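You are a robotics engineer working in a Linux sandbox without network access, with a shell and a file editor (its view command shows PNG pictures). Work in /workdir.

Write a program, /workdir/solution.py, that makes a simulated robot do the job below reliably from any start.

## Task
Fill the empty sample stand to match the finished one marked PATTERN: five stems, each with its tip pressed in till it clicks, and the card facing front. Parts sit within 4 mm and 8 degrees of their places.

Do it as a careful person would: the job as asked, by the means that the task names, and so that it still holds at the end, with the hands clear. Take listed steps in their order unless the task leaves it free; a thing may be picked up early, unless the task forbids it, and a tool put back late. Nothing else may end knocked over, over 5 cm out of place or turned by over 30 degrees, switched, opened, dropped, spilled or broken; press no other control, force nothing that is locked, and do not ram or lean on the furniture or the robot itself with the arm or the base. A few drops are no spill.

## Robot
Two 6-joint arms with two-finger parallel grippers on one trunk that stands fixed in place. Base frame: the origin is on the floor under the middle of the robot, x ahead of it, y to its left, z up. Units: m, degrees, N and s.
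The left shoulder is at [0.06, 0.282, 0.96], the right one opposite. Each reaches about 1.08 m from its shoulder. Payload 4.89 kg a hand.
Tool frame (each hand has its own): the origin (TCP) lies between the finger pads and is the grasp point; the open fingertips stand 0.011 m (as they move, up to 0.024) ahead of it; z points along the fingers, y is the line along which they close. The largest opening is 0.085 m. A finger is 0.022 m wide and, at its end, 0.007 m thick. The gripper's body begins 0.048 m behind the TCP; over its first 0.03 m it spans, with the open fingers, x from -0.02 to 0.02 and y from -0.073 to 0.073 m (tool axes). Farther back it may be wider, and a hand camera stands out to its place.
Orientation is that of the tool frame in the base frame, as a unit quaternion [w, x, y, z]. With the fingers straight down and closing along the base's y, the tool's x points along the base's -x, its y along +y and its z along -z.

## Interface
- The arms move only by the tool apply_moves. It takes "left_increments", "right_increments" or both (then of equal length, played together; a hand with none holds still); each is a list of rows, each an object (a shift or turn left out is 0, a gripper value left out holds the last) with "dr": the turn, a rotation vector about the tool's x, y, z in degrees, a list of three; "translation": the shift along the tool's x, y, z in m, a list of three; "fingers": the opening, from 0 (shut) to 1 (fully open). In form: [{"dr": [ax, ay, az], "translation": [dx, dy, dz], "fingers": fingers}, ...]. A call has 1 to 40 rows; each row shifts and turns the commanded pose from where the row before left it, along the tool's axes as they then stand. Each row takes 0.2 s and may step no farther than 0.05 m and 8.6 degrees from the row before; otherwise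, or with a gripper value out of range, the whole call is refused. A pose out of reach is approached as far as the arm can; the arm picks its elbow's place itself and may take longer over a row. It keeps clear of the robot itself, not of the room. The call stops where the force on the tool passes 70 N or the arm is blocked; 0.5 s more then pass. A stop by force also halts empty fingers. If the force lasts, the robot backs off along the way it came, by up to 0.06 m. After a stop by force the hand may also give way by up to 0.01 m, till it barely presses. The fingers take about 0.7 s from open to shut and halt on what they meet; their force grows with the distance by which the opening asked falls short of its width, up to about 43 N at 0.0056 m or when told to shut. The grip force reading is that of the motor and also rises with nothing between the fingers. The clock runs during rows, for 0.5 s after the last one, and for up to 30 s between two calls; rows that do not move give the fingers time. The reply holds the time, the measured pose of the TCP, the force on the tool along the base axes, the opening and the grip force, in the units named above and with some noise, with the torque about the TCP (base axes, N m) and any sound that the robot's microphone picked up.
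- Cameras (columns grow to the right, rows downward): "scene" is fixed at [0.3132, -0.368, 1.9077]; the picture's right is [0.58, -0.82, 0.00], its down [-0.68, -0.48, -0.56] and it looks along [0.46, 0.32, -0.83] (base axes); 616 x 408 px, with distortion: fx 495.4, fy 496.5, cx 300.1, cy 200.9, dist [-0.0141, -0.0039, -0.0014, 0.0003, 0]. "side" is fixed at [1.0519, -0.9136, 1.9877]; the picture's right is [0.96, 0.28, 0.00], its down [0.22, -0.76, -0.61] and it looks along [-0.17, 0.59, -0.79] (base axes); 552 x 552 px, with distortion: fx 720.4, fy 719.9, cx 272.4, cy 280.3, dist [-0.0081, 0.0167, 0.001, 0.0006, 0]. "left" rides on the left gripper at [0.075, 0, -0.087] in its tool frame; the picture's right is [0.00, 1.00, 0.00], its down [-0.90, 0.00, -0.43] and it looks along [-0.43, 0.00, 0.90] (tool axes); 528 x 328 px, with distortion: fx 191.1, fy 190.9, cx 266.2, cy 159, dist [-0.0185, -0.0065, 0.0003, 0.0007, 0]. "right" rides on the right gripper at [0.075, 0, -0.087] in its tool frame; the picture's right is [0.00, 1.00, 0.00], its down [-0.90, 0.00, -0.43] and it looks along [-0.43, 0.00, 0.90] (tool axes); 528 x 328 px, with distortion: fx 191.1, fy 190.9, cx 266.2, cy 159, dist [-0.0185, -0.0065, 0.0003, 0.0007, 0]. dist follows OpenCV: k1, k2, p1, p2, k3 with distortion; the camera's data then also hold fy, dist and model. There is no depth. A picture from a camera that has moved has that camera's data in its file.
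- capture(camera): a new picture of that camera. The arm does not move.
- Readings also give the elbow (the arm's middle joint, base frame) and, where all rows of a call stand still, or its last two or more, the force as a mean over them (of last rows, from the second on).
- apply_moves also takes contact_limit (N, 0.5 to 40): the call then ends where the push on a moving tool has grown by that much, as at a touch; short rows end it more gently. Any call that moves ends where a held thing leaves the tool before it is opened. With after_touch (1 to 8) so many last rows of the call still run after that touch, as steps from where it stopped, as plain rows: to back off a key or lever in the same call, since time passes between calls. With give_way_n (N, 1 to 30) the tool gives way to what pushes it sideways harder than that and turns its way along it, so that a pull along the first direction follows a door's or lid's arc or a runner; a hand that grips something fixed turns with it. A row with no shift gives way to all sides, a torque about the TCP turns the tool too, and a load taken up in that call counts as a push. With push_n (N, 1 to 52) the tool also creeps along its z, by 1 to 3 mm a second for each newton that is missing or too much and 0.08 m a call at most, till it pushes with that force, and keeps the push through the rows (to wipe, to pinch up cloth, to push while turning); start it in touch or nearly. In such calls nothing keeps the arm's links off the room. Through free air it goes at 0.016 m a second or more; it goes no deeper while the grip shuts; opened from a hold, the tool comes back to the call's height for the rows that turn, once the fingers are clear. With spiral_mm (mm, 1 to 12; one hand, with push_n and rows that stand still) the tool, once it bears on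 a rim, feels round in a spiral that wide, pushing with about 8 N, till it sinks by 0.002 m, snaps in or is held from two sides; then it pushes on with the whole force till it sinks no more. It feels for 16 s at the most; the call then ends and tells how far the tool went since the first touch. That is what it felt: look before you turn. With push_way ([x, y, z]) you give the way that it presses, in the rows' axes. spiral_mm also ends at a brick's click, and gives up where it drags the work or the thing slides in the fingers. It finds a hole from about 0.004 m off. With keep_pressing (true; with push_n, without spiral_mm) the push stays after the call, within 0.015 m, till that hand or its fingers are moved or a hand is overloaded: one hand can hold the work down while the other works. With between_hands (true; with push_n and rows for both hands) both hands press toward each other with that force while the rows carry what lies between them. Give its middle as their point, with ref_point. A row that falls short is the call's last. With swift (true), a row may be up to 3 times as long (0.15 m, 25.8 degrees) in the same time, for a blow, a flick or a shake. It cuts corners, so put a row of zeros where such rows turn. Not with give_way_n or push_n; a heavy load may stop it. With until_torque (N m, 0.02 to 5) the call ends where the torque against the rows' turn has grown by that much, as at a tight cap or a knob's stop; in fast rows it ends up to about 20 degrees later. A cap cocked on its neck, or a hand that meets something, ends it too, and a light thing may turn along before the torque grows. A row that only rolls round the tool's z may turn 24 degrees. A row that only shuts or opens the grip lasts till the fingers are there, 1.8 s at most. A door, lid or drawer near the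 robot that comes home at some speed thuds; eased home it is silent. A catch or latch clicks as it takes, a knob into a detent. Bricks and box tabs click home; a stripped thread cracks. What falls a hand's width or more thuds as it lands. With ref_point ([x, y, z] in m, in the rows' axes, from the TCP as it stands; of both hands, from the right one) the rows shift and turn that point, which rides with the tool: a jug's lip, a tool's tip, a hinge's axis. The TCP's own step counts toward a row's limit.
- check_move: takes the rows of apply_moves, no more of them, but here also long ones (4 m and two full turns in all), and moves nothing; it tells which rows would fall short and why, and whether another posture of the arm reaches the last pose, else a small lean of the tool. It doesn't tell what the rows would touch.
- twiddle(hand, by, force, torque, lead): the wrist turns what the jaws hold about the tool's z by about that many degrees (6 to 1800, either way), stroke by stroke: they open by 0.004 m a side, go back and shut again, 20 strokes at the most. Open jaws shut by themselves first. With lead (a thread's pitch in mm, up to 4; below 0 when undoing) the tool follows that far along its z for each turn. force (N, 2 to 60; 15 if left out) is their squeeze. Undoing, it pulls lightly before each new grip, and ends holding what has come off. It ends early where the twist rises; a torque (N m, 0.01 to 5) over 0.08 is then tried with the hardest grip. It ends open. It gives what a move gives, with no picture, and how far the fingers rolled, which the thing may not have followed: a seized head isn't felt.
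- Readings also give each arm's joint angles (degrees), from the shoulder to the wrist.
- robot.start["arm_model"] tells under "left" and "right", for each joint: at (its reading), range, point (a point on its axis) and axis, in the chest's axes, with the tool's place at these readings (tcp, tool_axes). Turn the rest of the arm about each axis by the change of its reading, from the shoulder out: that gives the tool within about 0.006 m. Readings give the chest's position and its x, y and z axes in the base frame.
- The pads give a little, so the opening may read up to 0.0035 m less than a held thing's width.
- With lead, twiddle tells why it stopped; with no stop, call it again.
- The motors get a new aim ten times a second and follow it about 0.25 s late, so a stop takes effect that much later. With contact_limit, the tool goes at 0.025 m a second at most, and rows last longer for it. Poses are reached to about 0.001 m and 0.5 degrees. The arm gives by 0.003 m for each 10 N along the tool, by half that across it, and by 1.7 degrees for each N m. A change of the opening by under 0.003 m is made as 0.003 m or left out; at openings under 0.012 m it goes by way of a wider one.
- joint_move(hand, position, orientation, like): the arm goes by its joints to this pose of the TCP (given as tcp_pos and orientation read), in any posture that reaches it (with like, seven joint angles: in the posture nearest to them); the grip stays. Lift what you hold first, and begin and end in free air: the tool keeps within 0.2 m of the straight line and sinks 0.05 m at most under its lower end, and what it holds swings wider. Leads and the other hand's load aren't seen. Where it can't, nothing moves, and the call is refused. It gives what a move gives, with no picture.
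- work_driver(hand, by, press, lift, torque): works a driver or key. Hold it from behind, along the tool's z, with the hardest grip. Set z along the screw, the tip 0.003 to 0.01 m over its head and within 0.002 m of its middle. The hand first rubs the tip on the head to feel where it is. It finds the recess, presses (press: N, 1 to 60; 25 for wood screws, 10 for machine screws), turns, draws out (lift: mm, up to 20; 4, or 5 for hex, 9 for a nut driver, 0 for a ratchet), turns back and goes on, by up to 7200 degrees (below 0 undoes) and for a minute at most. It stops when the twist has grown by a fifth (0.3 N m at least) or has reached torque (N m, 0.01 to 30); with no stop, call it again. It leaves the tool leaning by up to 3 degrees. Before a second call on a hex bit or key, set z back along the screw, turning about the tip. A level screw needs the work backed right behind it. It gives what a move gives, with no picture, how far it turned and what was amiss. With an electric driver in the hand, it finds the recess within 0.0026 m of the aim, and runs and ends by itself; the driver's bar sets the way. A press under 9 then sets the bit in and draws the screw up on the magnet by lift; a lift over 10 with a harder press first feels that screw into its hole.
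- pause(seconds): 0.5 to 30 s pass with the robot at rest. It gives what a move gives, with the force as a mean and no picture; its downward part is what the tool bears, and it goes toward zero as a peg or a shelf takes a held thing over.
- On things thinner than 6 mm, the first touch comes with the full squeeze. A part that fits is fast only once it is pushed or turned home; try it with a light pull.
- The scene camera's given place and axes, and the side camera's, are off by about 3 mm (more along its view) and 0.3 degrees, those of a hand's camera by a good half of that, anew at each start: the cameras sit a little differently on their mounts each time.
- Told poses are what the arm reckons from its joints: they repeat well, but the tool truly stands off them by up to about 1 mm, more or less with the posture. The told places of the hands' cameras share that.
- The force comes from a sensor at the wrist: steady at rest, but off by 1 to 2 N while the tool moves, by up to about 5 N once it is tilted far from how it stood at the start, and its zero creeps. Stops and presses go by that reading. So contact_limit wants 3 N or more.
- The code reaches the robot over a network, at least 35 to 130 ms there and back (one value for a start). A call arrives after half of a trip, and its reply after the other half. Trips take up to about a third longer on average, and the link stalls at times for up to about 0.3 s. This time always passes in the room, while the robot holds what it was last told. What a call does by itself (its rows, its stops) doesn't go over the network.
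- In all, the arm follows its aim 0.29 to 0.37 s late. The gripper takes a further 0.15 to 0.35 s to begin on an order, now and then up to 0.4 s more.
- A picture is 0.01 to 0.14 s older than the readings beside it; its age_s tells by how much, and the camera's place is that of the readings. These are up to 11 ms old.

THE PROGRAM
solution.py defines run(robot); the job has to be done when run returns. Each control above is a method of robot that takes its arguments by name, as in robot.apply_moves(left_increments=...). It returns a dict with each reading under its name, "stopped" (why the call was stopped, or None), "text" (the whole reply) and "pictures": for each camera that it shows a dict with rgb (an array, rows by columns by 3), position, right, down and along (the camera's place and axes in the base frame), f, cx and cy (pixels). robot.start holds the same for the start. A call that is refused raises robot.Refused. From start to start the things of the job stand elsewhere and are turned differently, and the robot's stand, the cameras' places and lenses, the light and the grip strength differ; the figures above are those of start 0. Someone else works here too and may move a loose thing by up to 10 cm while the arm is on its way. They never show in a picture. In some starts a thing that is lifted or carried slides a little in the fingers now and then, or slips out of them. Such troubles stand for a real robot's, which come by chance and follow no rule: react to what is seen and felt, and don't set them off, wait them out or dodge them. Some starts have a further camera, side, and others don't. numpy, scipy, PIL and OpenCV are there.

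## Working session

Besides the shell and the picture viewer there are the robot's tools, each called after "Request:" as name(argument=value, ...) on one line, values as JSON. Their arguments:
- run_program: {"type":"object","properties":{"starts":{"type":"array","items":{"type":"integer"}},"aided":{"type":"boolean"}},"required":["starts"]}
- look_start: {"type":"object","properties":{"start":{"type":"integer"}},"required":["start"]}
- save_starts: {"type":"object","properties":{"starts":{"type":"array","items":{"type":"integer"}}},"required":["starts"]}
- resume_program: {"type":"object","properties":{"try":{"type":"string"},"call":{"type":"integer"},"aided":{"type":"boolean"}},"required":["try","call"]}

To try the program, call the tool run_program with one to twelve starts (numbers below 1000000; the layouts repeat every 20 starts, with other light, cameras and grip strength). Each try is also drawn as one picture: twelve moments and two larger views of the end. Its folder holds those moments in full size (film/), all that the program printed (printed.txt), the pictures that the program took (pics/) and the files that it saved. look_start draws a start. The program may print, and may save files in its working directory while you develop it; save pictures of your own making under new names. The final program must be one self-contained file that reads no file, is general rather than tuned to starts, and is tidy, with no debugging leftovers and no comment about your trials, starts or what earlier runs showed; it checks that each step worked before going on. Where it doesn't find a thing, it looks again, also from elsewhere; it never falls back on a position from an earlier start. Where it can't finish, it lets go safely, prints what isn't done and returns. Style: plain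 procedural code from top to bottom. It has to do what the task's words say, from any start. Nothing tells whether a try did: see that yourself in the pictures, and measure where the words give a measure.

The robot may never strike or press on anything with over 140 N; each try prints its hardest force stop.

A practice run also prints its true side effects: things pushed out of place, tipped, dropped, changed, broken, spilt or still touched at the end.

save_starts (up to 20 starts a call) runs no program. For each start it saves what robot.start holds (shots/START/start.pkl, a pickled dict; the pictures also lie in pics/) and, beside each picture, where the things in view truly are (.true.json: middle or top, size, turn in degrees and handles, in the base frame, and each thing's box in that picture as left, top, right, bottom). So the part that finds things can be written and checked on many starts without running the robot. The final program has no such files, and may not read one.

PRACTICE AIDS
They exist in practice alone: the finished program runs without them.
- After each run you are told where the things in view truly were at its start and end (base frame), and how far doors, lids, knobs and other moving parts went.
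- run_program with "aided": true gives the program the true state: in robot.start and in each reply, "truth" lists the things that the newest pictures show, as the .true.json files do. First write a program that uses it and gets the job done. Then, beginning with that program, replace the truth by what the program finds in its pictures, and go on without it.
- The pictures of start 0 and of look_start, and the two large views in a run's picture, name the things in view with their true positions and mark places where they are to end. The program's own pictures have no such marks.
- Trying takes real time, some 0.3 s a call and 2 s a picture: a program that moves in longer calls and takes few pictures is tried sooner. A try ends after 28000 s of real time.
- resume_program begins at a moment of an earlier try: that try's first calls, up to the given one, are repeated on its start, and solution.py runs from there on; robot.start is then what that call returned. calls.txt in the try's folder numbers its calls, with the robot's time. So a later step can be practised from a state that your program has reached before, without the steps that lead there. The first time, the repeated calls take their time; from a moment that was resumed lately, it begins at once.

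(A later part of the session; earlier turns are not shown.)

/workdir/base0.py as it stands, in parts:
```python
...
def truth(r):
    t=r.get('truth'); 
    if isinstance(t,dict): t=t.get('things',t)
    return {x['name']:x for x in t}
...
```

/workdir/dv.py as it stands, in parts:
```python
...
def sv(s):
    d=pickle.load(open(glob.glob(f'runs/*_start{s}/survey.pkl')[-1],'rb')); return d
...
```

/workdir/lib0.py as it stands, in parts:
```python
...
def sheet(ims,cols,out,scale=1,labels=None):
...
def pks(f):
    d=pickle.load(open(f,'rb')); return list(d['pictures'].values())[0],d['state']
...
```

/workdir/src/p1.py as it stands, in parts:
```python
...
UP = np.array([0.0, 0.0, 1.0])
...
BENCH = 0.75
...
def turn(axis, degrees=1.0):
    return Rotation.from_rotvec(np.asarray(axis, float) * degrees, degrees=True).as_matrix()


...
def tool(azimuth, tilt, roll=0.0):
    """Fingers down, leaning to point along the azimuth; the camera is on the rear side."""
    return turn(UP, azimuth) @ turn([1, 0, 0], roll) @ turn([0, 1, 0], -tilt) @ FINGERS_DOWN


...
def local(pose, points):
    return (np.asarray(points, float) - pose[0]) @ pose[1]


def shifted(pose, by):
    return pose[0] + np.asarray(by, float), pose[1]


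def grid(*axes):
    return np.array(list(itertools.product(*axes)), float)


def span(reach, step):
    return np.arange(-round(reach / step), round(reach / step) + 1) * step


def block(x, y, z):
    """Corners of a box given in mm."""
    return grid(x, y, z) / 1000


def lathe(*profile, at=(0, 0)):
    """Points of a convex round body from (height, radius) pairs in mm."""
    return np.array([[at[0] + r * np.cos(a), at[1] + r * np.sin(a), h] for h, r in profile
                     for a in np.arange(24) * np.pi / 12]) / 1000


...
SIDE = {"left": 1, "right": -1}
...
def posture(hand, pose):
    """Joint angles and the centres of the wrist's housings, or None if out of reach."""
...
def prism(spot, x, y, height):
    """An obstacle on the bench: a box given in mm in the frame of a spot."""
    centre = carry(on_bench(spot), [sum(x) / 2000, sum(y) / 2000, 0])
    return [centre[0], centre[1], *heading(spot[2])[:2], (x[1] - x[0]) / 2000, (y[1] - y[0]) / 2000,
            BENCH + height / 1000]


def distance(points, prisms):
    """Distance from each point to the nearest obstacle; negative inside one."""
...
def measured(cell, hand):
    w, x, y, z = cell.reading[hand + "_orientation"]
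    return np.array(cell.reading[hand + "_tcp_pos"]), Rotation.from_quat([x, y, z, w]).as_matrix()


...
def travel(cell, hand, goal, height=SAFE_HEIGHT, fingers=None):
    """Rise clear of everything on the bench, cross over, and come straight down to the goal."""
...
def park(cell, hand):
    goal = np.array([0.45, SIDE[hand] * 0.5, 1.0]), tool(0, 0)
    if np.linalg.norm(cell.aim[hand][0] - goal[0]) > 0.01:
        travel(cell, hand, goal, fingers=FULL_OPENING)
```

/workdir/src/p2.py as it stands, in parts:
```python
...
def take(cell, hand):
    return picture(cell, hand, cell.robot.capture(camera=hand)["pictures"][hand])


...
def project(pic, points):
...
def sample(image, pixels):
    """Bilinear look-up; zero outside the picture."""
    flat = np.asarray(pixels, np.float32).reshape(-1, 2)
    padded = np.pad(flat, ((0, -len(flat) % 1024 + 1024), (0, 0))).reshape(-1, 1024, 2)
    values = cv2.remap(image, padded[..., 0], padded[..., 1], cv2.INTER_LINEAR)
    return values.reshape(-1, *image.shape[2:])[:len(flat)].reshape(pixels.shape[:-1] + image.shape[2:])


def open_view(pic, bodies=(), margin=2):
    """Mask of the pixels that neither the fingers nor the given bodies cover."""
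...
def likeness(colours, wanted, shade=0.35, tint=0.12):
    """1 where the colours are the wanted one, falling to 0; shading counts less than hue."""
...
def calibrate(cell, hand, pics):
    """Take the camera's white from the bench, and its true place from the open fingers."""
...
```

View /workdir/v/a.png

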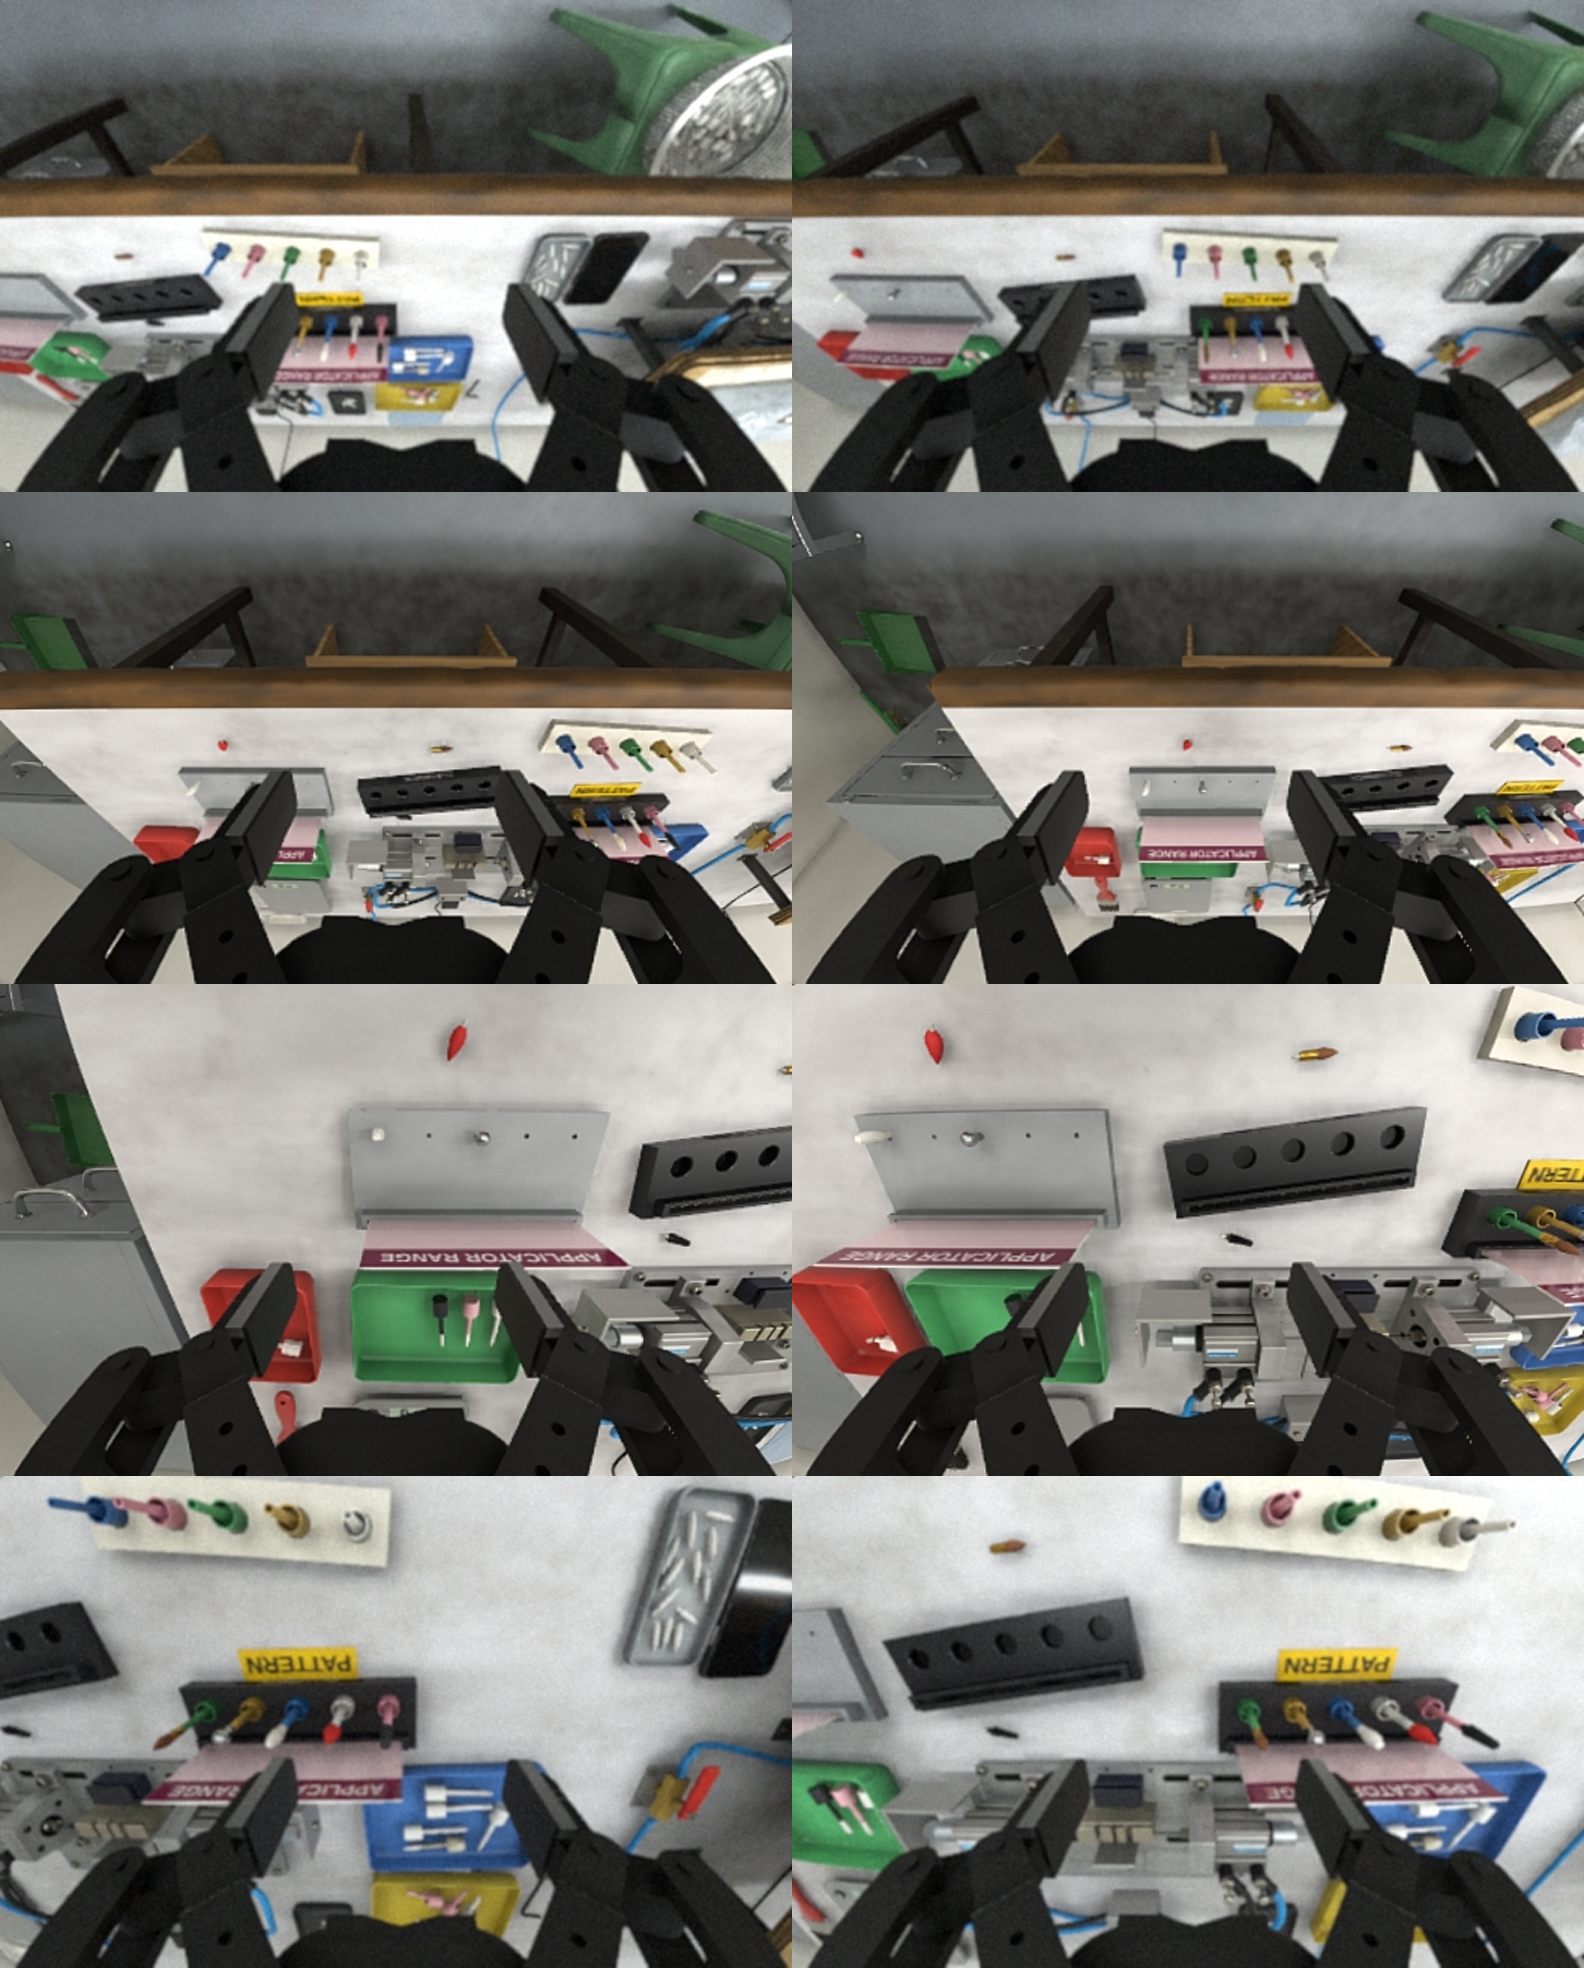

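```bash
cd /workdir && cat e2.py e3.py e4.py; ls runs runs/010_start2 runs/010_start2/pics | head -80
```

```text
def run(robot):
    S['robot']=robot;S['r']=robot.start
    h='right'; P=np.array([0.72,-0.05,0.9]); R=tool(30,45)
    q(h,P,R,still=2); out=[]
    def rec(tag,d):
        pic=snap(h); out.append((tag,d,pose(h),{k:v for k,v in pic.items() if k!='rgb'},joints(h)))
    rec('s',np.zeros(3))
    for ax in range(3):
        for i in range(16):
            d=np.zeros(3); d[ax]=0.0003; play(h,[{'translation':(R.T@d).tolist()},{}]); rec('ax%d'%ax,d)
    rng=np.random.default_rng(1)
    for i in range(24):
        d=rng.normal(size=3); d*=0.004/np.linalg.norm(d); play(h,[{'translation':(R.T@d).tolist()},{}]); rec('rnd',d)
    pickle.dump(out,open('steps.pkl','wb'))
def run(robot):
    S['robot']=robot;S['r']=robot.start
    CAL['right']=np.array([0.00164,-0.00039,-0.00079]);CAL['left']=np.array([0.00048,-0.00152,0.00042])
    sync('left');sync('right'); h='right'
    st=np.array([0.6985,-0.0325,0.75]); yaw=4.55
    for name,g0,i,err,gz in (('steel ball tip',[0.631,-0.28],3,0,0.020),('large flocked tip',[0.631,-0.322],2,0.001,0.016),('silicone tip',[0.631,-0.364],1,0.002,0.014)):
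        f=np.r_[g0,0.758]; R=tool(0,0)
        ov(h,f+[0,0,0.07],R,fingers=0.5); pic=shoot(h,'tip%d'%i)
        f,_=fit_rod([pic],TIPS[name][1:],f,np.eye(3),(0.002,0.002,0.0001,0.01,0.01))
        g=f+[0,0,gz+0.018]
        mv(h,g+[0,0,0.015],R,fingers=0.025/0.085); mv(h,g,R); grip(h,0); lg(h,'grip')
        off=f-g; off-=R[:,1]*(off@R[:,1])
        mv(h,g+[0,0,0.02],R,step=0.004); lg(h,'lift')
        top=st+rz(yaw)@[-0.014,(2-i)*0.042,0.062]
        ov(h,top-off+[0,0,0.008],R); pic=shoot(h,'over%d'%i)
        f2,_=fit_rod([pic],TIPS[name],CMD[h][0]+off,np.eye(3),(0.002,0.002,0.0001,0.01,0.01))
        s2,_=fit_rod([pic],STEM,top-[0,0,0.054],np.eye(3),(0.002,0.002,0.0001,0.01,0.01))
        d=s2-f2; d[2]=0; print('align',d*1000)
        mv(h,CMD[h][0]+d+[0,err,-0.006]); lg(h,'above'); shoot(h,'above%d'%i)
        for k in range(10):
            mv(h,CMD[h][0]-[0,0,0.0015],still=2); lg(h,'down %.1f'%((CMD[h][0]+off-top)[2]*1000))
            if S['r'][h+'_ft_force'][2]>28: break
        shoot(h,'in%d'%i); tr(name)
        mv(h,CMD[h][0]+[0,0,0.005]); lg(h,'up')
        grip(h,0.025); mv(h,CMD[h][0]+[0,0,0.05]); shoot(h,'done%d'%i); tr(name); tr('empty sample stand')
def run(robot):
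    S['robot']=robot;S['r']=robot.start
    CAL['right']=np.array([0.00164,-0.00039,-0.00079]);CAL['left']=np.array([0.00048,-0.00152,0.00042])
    h='right'; st=np.array([0.6985,-0.0325,0.75]); yaw=4.55
    grip('left',0)
    for name,c,y,tl,i,hg,L in (('mascara brush',[0.517,-0.076,0.754],-149,94,0,0.017,0.036),('silicone tip',[0.631,-0.364,0.773],0,0,1,0.013,0.031),('large flocked tip',[0.631,-0.322,0.774],0,0,2,0.020,0.032),('steel ball tip',[0.631,-0.28,0.771],0,0,3,0.020,0.026),('lip brush',[0.686,-0.463,0.754],-78,87,4,0.014,0.036)):
        a=rz(y+90)@ry(tl)@UP; f=np.array(c)-a*L/2
        if tl:
            R=tool(y+90,-45); g=f+a*hg; g[2]=0.751; g=g-R@[-0.011*np.sign(R[2,0]*1),0,0.024]
        else:
            f[2]=0.758; R=tool(0,40); g=f+a*hg-R@[0.004,0,0.016]
        print(name,g,ik(h,g,R))
        if name=='lip brush': break
        travel(h,g-0.04*R[:,2],R,fingers=0.04); pic=shoot(h,'tip%d'%i)
        f2,A=fit_rod([pic],TIPS[name][1:],f,axisR(a),(0.002,0.002,0.0001,2 if tl else 0.01,2 if tl else 0.01)); g=g+f2-f; f=f2
        move(h,(g+[0,0,0.012],R),fingers=0.022)
        if tl:
            shift(h,[0,0,-0.016],8,contact_limit=3); lg(h,'touch'); print(g); shift(h,[0,0,0.0012])
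        else: move(h,(g,R))
        grip(h,0); lg(h,'grip'); p,R=pose(h)
        off=R.T@(f-p); off[1]=0; ax=R.T@a
        shift(h,[0,0,0.02],5,1); lg(h,'lift'); shoot(h,'lift%d'%i); tr(name)
        top=st+rz(yaw)@[-0.014,(2-i)*0.042,0.062]
        R=tool(35,np.degrees(np.arctan2(-ax[0],-ax[2]))); print('ax',ax,R@ax)
        Ro=tool(-45,45); travel('left',view_pose(top,Ro,0.22,0,0),Ro)
        travel(h,top-R@off+[0,0,0.006],R)
        for it in range(3):
            p,R=pose(h); pics=[shoot(h,'own%d_%d'%(i,it)),shoot('left','obs%d_%d'%(i,it))]
            pics[1]['hide']=pics[1]['hide']+pics[0]['hide']
            f2,A=fit_rod(pics,TIPS[name],p+R@off,axisR(R@ax),(0.002,0.002,0.002,3,3),reaches=(4,3,2,1.5))
            s2,B=fit_rod(pics,[lathe(mm([(-30,3.2),(0,3.2)]))],top,np.eye(3),(0.002,0.002,0.002,1,1),reaches=(4,3,2,1.5))
            off=R.T@(f2-p); ax=R.T@A[:,2]; top=s2; tr(name)
            d=s2-f2; print('align',d*1000)
            if np.hypot(*d[:2])<0.0003: break
            shift(h,[d[0],d[1],0.003]); shift(h,[0,0,-0.003],1,1)
        shift(h,[0,0,d[2]+0.001],1,1); z=0.001
        for k in range(14):
            shift(h,[0,0,-0.0012],1,2); z-=0.0012; lg(h,'down %.1f'%(z*1000))
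            if S['r'][h+'_ft_force'][2]>22 or 'heard' in S['r']: break
        shoot(h,'in%d'%i); shoot('left','ino%d'%i); tr(name)
        shift(h,[0,0,0.003],1,1); lg(h,'up')
        grip(h,0.02); p,R=pose(h); move(h,(p-0.04*R[:,2],R)); shoot(h,'done%d'%i); tr(name); tr('empty sample stand')
runs:
002_start0
003_start0
004_start0
005_start0
006_start2
007_start2
008_start2
009_start2
010_start2
011_start2
012_start2
013_start2
014_start100
014_start101
014_start102
014_start103
014_start104
014_start105
014_start106
014_start107
014_start108
014_start109

runs/010_start2:
calls.txt
done0.pkl
done1.pkl
done2.pkl
done3.pkl
film
film.png
in0.pkl
in1.pkl
in2.pkl
in3.pkl
ino0.pkl
ino1.pkl
ino2.pkl
ino3.pkl
lift0.pkl
lift1.pkl
lift2.pkl
lift3.pkl
obs0_0.pkl
obs0_1.pkl
obs0_2.pkl
obs1_0.pkl
obs1_1.pkl
obs1_2.pkl
obs2_0.pkl
obs2_1.pkl
obs3_0.pkl
obs3_1.pkl
own0_0.pkl
own0_1.pkl
own0_2.pkl
own1_0.pkl
own1_1.pkl
own1_2.pkl
own2_0.pkl
own2_1.pkl
own3_0.pkl
own3_1.pkl
pics
printed.txt
solution.py
tip0.pkl
tip1.pkl
tip2.pkl
tip3.pkl

runs/010_start2/pics:
154_right.json
154_right.png
160_right.json
160_right.png
164_right.json
164_right.png
165_left.json
```

```bash
cd /workdir && cat > t5.py <<'E'
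from lib0 import *
ims=[]
for i in range(4):
  for n in ('lift%d','own%d_1','obs%d_1'):
    p,st=pks('runs/010_start2/'+n%i+'.pkl'); ims.append(p['rgb'])
sheet(ims,3,'v/a.png',1.2)
E
python t5.py; grep -n "^def run" -A60 runs/007_start2/solution.py | head -70
```

```text
303:def run(robot):
304-    S['robot']=robot;S['r']=robot.start; T=truth(robot.start)
305-    c=T['empty sample stand']; st=np.r_[c['centre'][:2],0.75,c['yaw']+90]
306-    q('right',[0.55,-0.35,1.0],DOWN); calibrate('right')
307-    h='left'
308-    q(h,[st[0]-0.1,0.1,0.95],DOWN); calibrate(h)
309-    pics=[]
310-    for az,tilt in((-30,0),(0,25)):
311-        R=tool(az,tilt); over(h,view_pose(st[:3],R,0.2,15),R); pics.append(shoot(h,'st%d'%tilt))
312-    st=fit_flat(pics,STAND+HOLES,st,merge=False,full=12)
313-    for i,col in enumerate(['pink','white','blue','gold','green']):
314-        c=T[col+' sample stem']; f=np.r_[c['centre'][:2],0.757]; R=tool(st[3],0)
315-        over(h,f+[0,0,0.09],R,fingers=0.5); pic=shoot(h,'stem_'+col)
316-        f,_=fit_rod([pic],STEM,f,np.eye(3),(0.002,0.002,0.0001,0.01,0.01))
317-        g=f+[0,0,0.030+0.024]
318-        q(h,g+[0,0,0.015],R,fingers=0.02/0.085); q(h,g,R); settle(h,g,R); grip(h,0); log(h)
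319-        p,Q=pose(h); off=f-p; off-=Q[:,1]*(off@Q[:,1])
320-        hole=st[:3]+rz(st[3])@[-0.014,(2-i)*0.042,0.0195]
321-        over(h,hole-off+[0,0,0.005],R); 
322-        pic=shoot(h,'held_'+col); f2,_=fit_rod([pic],STEM,pose(h)[0]+off,np.eye(3),(0.002,0.002,0.0001,0.01,0.01)); print('   in hand',np.round((f2-pose(h)[0]-off)*1000,2))
323-        err=np.array([[0,0,0],[0.001,0,0],[0,0.0015,0],[0,0,0],[0,0,0]][i])
324-        settle(h,hole-off+[0,0,0.003]+err,R); log(h)
325-        shift(h,[0,0,-0.02],10,contact_limit=4); log(h,'down'); print('   depth',(hole-off-pose(h)[0])*1000)
326-        shift(h,[0,0,0],1); log(h)
327-        grip(h,0.025); q(h,pose(h)[0]+[0,0,0.06],R); shoot(h,'placed_'+col); tr(col+' sample stem'); tr('empty sample stand')
328-    q(h,[0.5,0.3,1.0],DOWN)
```

View /workdir/v/a.png

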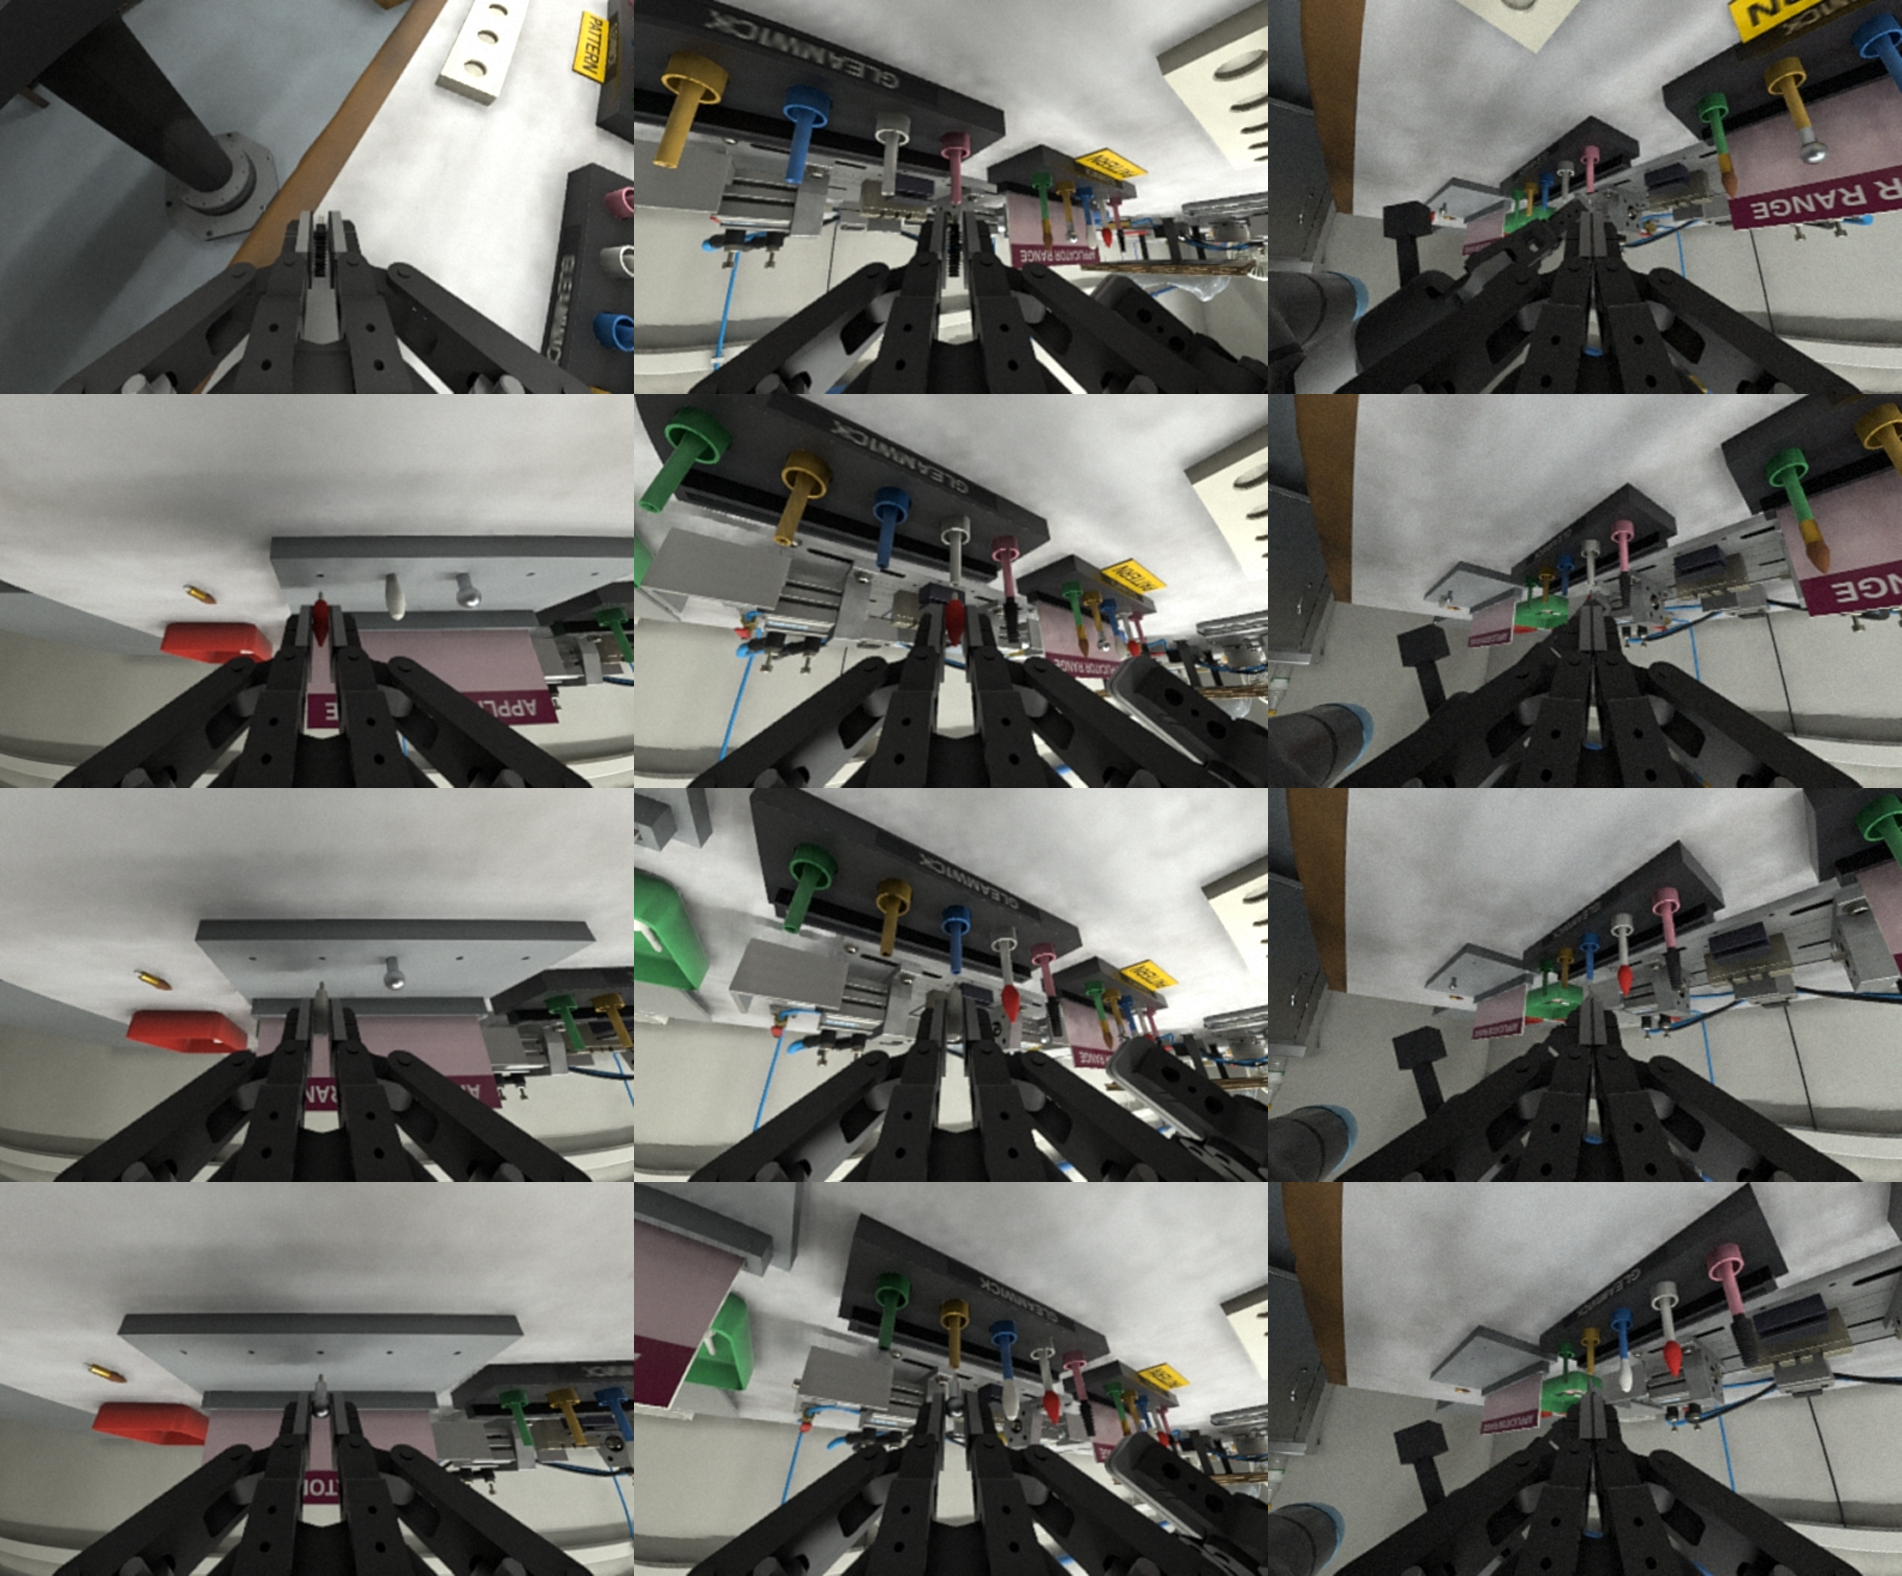

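```bash
cd /workdir && df -h . | tail -1 && cat runs/014_start100/calls.txt | head -8 && ls runs/014_start100/pics && cat runs/014_start100/pics/$(ls runs/014_start100/pics | grep json | head -1) | head -c 700; python - <<'E'
from dv import *
d=sv(100); print(d['start'].keys()); print(d['pics'][0][2].keys()); print(d['pics'][0][4])
im=cv2.imread(sorted(glob.glob('runs/014_start100/pics/*left.png'))[0])[...,::-1]; print([np.abs(im.astype(int)-p[2]['rgb']).max() for p in d['pics']])
E
```

```text
/dev/vda        252G  1.8G   80G   3% /
1 2.1 s apply_moves
2 2.2 s capture
3 5.1 s apply_moves
4 5.2 s capture
5 7.8 s apply_moves
6 10.7 s apply_moves
7 10.8 s capture
8 13.9 s apply_moves
000_left.json
000_left.png
000_right.json
000_right.png
000_scene.json
000_scene.png
000_side.json
000_side.png
002_left.json
002_left.png
005_left.json
005_left.png
009_right.json
009_right.png
011_right.json
011_right.png
014_right.json
014_right.png
016_right.json
016_right.png
020_left.json
020_left.png
023_left.json
023_left.png
{"position": [0.5441, 0.2698, 1.1713], "right": [-0.001, 1.0, 0.0017], "down": [0.9026, 0.0002, 0.4307], "along": [0.4307, 0.0019, -0.9026], "f": 191.1, "cx": 266.2, "cy": 159.0, "fy": 190.9, "dist": [-0.0185, -0.0065, 0.0003, 0.0007, 0], "model": "radial", "age_s": 0.032}dict_keys(['stopped', 'text', 'time_s', 'left_tcp_pos', 'left_orientation', 'left_ft_force', 'left_wrist_torque', 'left_opening', 'left_gripper_force', 'left_joint angles', 'left_elbow', 'right_tcp_pos', 'right_orientation', 'right_ft_force', 'right_wrist_torque', 'right_opening', 'right_gripper_force', 'right_joint angles', 'right_elbow', 'chest position', 'chest axes', 'truth', 'arm_model'])
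dict_keys(['position', 'right', 'down', 'along', 'f', 'cx', 'cy', 'fy', 'dist', 'model', 'age_s', 'rgb'])
[{'name': 'empty sample stand', 'centre': [0.857, -0.108, 0.765], 'size': [0.22, 0.07, 0.031], 'yaw': -82.0, 'tilt': 0, 'foot_top_z': [0.75, 0.781]}, {'name': 'header card', 'centre': [0.906, -0.38, 0.808], 'size': [0.19, 0.002, 0.088], 'yaw': -90.0, 'tilt': 0, 'foot_top_z': [0.764, 0.852]}, {'name': 'pink sample stem', 'centre': [0.748, 0.11, 0.784], 'size': [0.018, 0.018, 0.054], 'yaw': -94.0, 'tilt': 0, 'foot_top_z': [0.757, 0.811]}, {'name': 'white sample stem', 'centre': [0.758, 0.248, 0.784], 'size': [0.018, 0.018, 0.054], 'yaw': -94.0, 'tilt': 0, 'foot_top_z': [0.757, 0.811]}, {'name': 'blue sample stem', 'centre': [0.744, 0.064, 0.784], 'size': [0.018, 0.018, 0.054], 'yaw': -94.0, 'tilt': 0, 'foot_top_z': [0.757, 0.811]}, {'name': 'gold sample stem', 'centre': [0.755, 0.202, 0.784], 'size': [0.018, 0.018, 0.054], 'yaw': -94.0, 'tilt': 0, 'foot_top_z': [0.757, 0.811]}, {'name': 'green sample stem', 'centre': [0.751, 0.156, 0.784], 'size': [0.018, 0.018, 0.054], 'yaw': -94.0, 'tilt': 0, 'foot_top_z': [0.757, 0.811]}, {'name': 'mascara brush', 'centre': [0.938, -0.151, 0.754], 'size': [0.011, 0.011, 0.036], 'yaw': 152.0, 'tilt': 94, 'foot_top_z': [0.746, 0.763]}, {'name': 'silicone tip', 'centre': [0.759, -0.403, 0.756], 'size': [0.012, 0.012, 0.031], 'yaw': -20.0, 'tilt': 104, 'foot_top_z': [0.746, 0.765]}, {'name': 'large flocked tip', 'centre': [0.828, -0.464, 0.775], 'size': [0.01, 0.01, 0.032], 'yaw': 116.0, 'tilt': 4, 'foot_top_z': [0.758, 0.792]}, {'name': 'steel ball tip', 'centre': [0.831, -0.38, 0.771], 'size': [0.012, 0.012, 0.026], 'yaw': -90.0, 'tilt': 0, 'foot_top_z': [0.758, 0.784]}, {'name': 'lip brush', 'centre': [0.769, -0.099, 0.754], 'size':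 [0.009, 0.009, 0.036], 'yaw': -172.0, 'tilt': 87, 'foot_top_z': [0.747, 0.761]}, {'name': 'stem board', 'centre': [0.751, 0.156, 0.756], 'size': [0.23, 0.05, 0.012], 'yaw': -94.0, 'tilt': 0, 'foot_top_z': [0.75, 0.762]}, {'name': 'flocked tip', 'centre': [0.754, 0.507, 0.757], 'size': [0.006, 0.005, 0.028], 'yaw': -71.0, 'tilt': 90, 'foot_top_z': [0.753, 0.76]}, {'name': 'flocked tip', 'centre': [0.764, 0.529, 0.757], 'size': [0.006, 0.005, 0.028], 'yaw': -67.0, 'tilt': 90, 'foot_top_z': [0.753, 0.76]}, {'name': 'tip board', 'centre': [0.866, -0.38, 0.765], 'size': [0.22, 0.11, 0.03], 'yaw': -90.0, 'tilt': 0, 'foot_top_z': [0.75, 0.78]}]
[np.int64(229), np.int64(233), np.int64(233), np.int64(232), np.int64(232), np.int64(238), np.int64(238), np.int64(234)]
```

```bash
cd /workdir && cat > src/p3.py <<'E'
# ---------------------------------------------------------------- the things on the bench
# Colours are relative to the bench's top; sizes are in mm.

BLACK, YELLOW, MAROON, ROSE = (0.22, 0.22, 0.22), (1.0, 0.82, 0.25), (0.6, 0.28, 0.38), (0.85, 0.7, 0.75)
CREAM, GREY, WHITE = (1.09, 1.08, 0.98), (0.79, 0.8, 0.81), (0.85, 0.83, 0.77)
PINK, BLUE, GOLD, GREEN = (0.8, 0.47, 0.53), (0.22, 0.37, 0.58), (0.68, 0.52, 0.2), (0.26, 0.48, 0.3)
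RED, BROWN, STEEL = (0.82, 0.2, 0.19), (0.62, 0.4, 0.25), (0.62, 0.62, 0.6)


def rod(grip, lie, *pieces):
    """A round part made of pieces (colour, (height, radius), ...), measured from its foot.

    grip is the height at which it is held, lie the angle of its axis when it lies on its side."""
    rings = np.array([(h / 1000, np.interp(h, *np.transpose(profile)) / 1000, *colour)
                      for colour, *profile in pieces
                      for h in np.arange(profile[0][0] + 0.75, profile[-1][0], 1.5)])
    heights, radii = rings[:, 0], rings[:, 1]
    return SimpleNamespace(bodies=[lathe(*profile) for _, *profile in pieces], heights=heights, radii=radii,
                           colours=rings[:, 2:], length=pieces[-1][-1][0] / 1000, grip=grip / 1000, lie=lie,
                           rest=max(radii * np.sin(np.radians(lie)) - heights * np.cos(np.radians(lie))))


SHANK = (WHITE, (0, 1.0), (0.8, 1.5), (6, 1.5))
STEMS = {name + " stem": rod(44, 92, (colour, (0, 9), (19, 9)), (colour, (19, 3.2), (54, 3.2)))
         for name, colour in dict(pink=PINK, white=WHITE, blue=BLUE, gold=GOLD, green=GREEN).items()}
TIPS = {
    "lip brush": rod(16, 87, SHANK, ((0.67, 0.56, 0.29), (6, 3.5), (19, 3.7)),
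                     (BROWN, (19, 3.7), (23, 4.5), (27, 4.2), (31, 2.8), (36, 0.4))),
    "mascara brush": rod(18, 94, SHANK, (BLACK, (6, 3), (11, 3)), (BLACK, (11, 5), (36, 3.2))),
    "silicone tip": rod(14, 104, SHANK, (RED, (6, 3), (9, 5.2), (12, 6), (17, 5.7), (24, 3.4), (31, 0.5))),
    "flocked tip": rod(20, 91, SHANK,
                       ((0.92, 0.9, 0.85), (6, 3), (18, 4.8), (22, 4.8), (27, 3.8), (31, 2), (32, 0.8))),
    "steel ball tip": rod(20, 77, SHANK, (STEEL, (6, 3), (14, 3)),
                          (STEEL, *[(20 - 6 * np.cos(a), 6 * np.sin(a)) for a in np.linspace(0.1, 3.1, 12)])),
}
RODS = {**STEMS, **TIPS}

SOCKETS = block([-14], np.arange(2, -3, -1) * 42, [8])
STEM_HOLES = block([0], np.arange(2, -3, -1) * 46, [7])
TIP_HOLES = block([-35], np.arange(2, -3, -1) * 42, [8])
TIP_SEAT = 0.048 * UP
STAND_SLOT, BOARD_SLOT = np.array([0.022, 0, 0.019]), np.array([0.04, 0, 0.014])

CARD = block((-1, 1), (-95, 95), (0, 88))
STAND_BOXES = [((-35, 35), (-110, 110), 19.5), ((14, 30), (-101.5, 101.5), 31)]
BOXES = {"pattern": STAND_BOXES, "stand": STAND_BOXES, "stem board": [((-25, 25), (-115, 115), 12)],
         "tip board": [((-55, 55), (-110, 110), 14), ((32, 48), (-101.5, 101.5), 30)]}


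def rim(x, y, z):
    """Points round the front and the ends of a rectangle."""
    return np.vstack([block([-x], span(y, 4), [z]), block(span(x, 4), (-y, y), [z])])


# Each look is a list of (colours, tint tolerance, weight, points of one height).
VIVID = [PINK, BLUE, GOLD, GREEN]
LOOKS = {
    "pattern": [([BLACK], 0.12, 1, block(span(28, 4), span(104, 4), [19])),
                ([YELLOW], 0.12, 2, block(span(8, 4) - 53, span(32, 4), [0])),
                ([BLACK], 0.12, -1, rim(45, 122, 10))],
    "stand": [([BLACK], 0.12, 1, block(span(32, 4), span(108, 4), [12])),
              ([BLACK], 0.12, -1, rim(46, 122, 0))],
    "tip board": [([MAROON], 0.03, 1, block(span(4, 4) + 40, span(92, 4), [93])),
                  ([MAROON], 0.03, -1, block(span(4, 4) + 40, (-110, -106, -102, 102, 106, 110), [93])),
                  ([ROSE], 0.015, 0.5, block([40], span(92, 4), [50])),
                  ([GREY], 0.02, 0.5, block(span(40, 4) - 10, span(104, 4), [14]))],
    "stem board": [([CREAM], 0.015, 1, block((-21, -17, 17, 21), span(112, 4), [12])),
                   ([CREAM], 0.015, -1, rim(36, 126, 6)),
                   (VIVID, 0.05, 1, block(span(4, 4), np.add.outer(span(92, 46), span(4, 4)).ravel(), [22])),
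                   (VIVID, 0.05, -1, block((-18, 0, 18), span(92, 46)[1:] - 23, [22]))],
}


# ---------------------------------------------------------------- finding the stands and boards

def best_spot(pics, look, taken):
    """The spot whose colours best match a look, away from the spots already taken."""
    xs, ys = np.arange(0.42, 1.06, 0.004), np.arange(-0.62, 0.62, 0.004)
    maps = []
    for colours, tint, _, points in look:
        cells = grid(xs, ys, [BENCH + points[0, 2]]).reshape(len(xs), len(ys), 3)
        total, seen = 0.0, 1e-3
        for pic in pics:
            pixels = project(pic, cells)
            weight = (sample(open_view(pic), pixels) > 0.99) * (0.3 / np.linalg.norm(cells - pic.eye, axis=-1)) ** 4
            image = sample(cv2.GaussianBlur(pic.image, (0, 0), 0.7), pixels)
            total = total + weight * np.max([likeness(image, c, tint=tint) for c in colours], 0)
            seen = seen + weight
        maps.append(np.float32(total / seen))
    free = np.ones((len(xs), len(ys)))
    for spot in taken:
        free *= distance(grid(xs, ys, [0]), [prism(spot, (-55, 55), (-150, 150), 0)]).reshape(free.shape) > 0
    best = (-np.inf, None)
    for yaw in span(45, 3):
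        score = 0
        for (_, _, weight, points), likely in zip(look, maps):
            kernel = np.zeros((81, 81), np.float32)
            cells = np.round(points @ turn(UP, yaw).T / 0.004).astype(int) + 40
            np.add.at(kernel, (cells[:, 0], cells[:, 1]), weight / len(points))
            score = score + free * cv2.filter2D(likely, -1, kernel, borderType=cv2.BORDER_CONSTANT)
        i, j = np.unravel_index(score.argmax(), score.shape)
        best = max(best, (score[i, j], (xs[i], ys[j], yaw)))
    return np.array(best[1]), best[0]


E
cat > src/dev.py <<'E'

# ================= development wrapper
import pickle,time
class Rec:
    Refused=None
    def __init__(s,r):
        s.r=r; s.Refused=r.Refused; s.log=[]; s.truth={}; s.start=s.strip(r.start); s.log.append(('start',{},r.start))
    def strip(s,d):
        t=d.get('truth')
        if t:
            for x in (t.get('things') if isinstance(t,dict) else t): s.truth[x['name']]=x
        return {k:v for k,v in d.items() if k!='truth'}
    def __getattr__(s,n):
        def f(**k):
            try: d=getattr(s.r,n)(**k)
            except s.Refused as e:
                s.log.append((n,k,str(e))); raise
            s.log.append((n,k,d)); return s.strip(d)
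        return f
_run=run
def run(robot):
    global REC
    REC=Rec(robot)
    try: _run(REC)
    finally: pickle.dump(REC.log,open('log.pkl','wb'))
E
cat > src/c2.py <<'E'
def run(robot):
    cell=SimpleNamespace(robot=robot,reading=robot.start,aim={},mounts={},lens_shift={},white={})
    for h in SIDE:
        pose=cell.aim[h]=measured(cell,h); raw=robot.start['pictures'][h]
        cell.mounts[h]=local(pose,raw['position']),np.array([raw['right'],raw['down'],raw['along']])@pose[1]
        cell.lens_shift[h]=np.zeros(3); cell.white[h]=np.float32([200]*3)
    pics=[]
    for h,ys in (('left',(0.08,0.3)),('right',(-0.16,-0.4))):
        for y in ys: travel(cell,h,(np.array([0.58,y,0.98]),tool(0,15))); pics.append(take(cell,h))
        calibrate(cell,h,pics[-2:])
    spots={}
    for n in LOOKS: spots[n],sc=best_spot(pics,LOOKS[n],spots.values()); print(n,spots[n],sc)
    x=spots['tip board'][0]+0.04
    for h,ys in (('left',(spots['stand'][1]+0.06,spots['pattern'][1]+0.02)),('right',(spots['tip board'][1]+0.09,spots['tip board'][1]-0.11))):
        for y in ys:
            for back,z,tilts in ((0.17,0.91,(25,)),(0.03,0.92,(0,10,20,30))):
                for t in tilts:
                    g=np.array([x-back,y,z]),tool(0,t)
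                    if posture(h,shifted(g,0.03*UP)): break
                print(h,g[0],t)
                travel(cell,h,g); take(cell,h)
        park(cell,h)
E
cat src/p1.py src/p2.py src/p3.py src/c2.py src/dev.py > solution.py; python -c "import solution"
```

```text
(no output)
```

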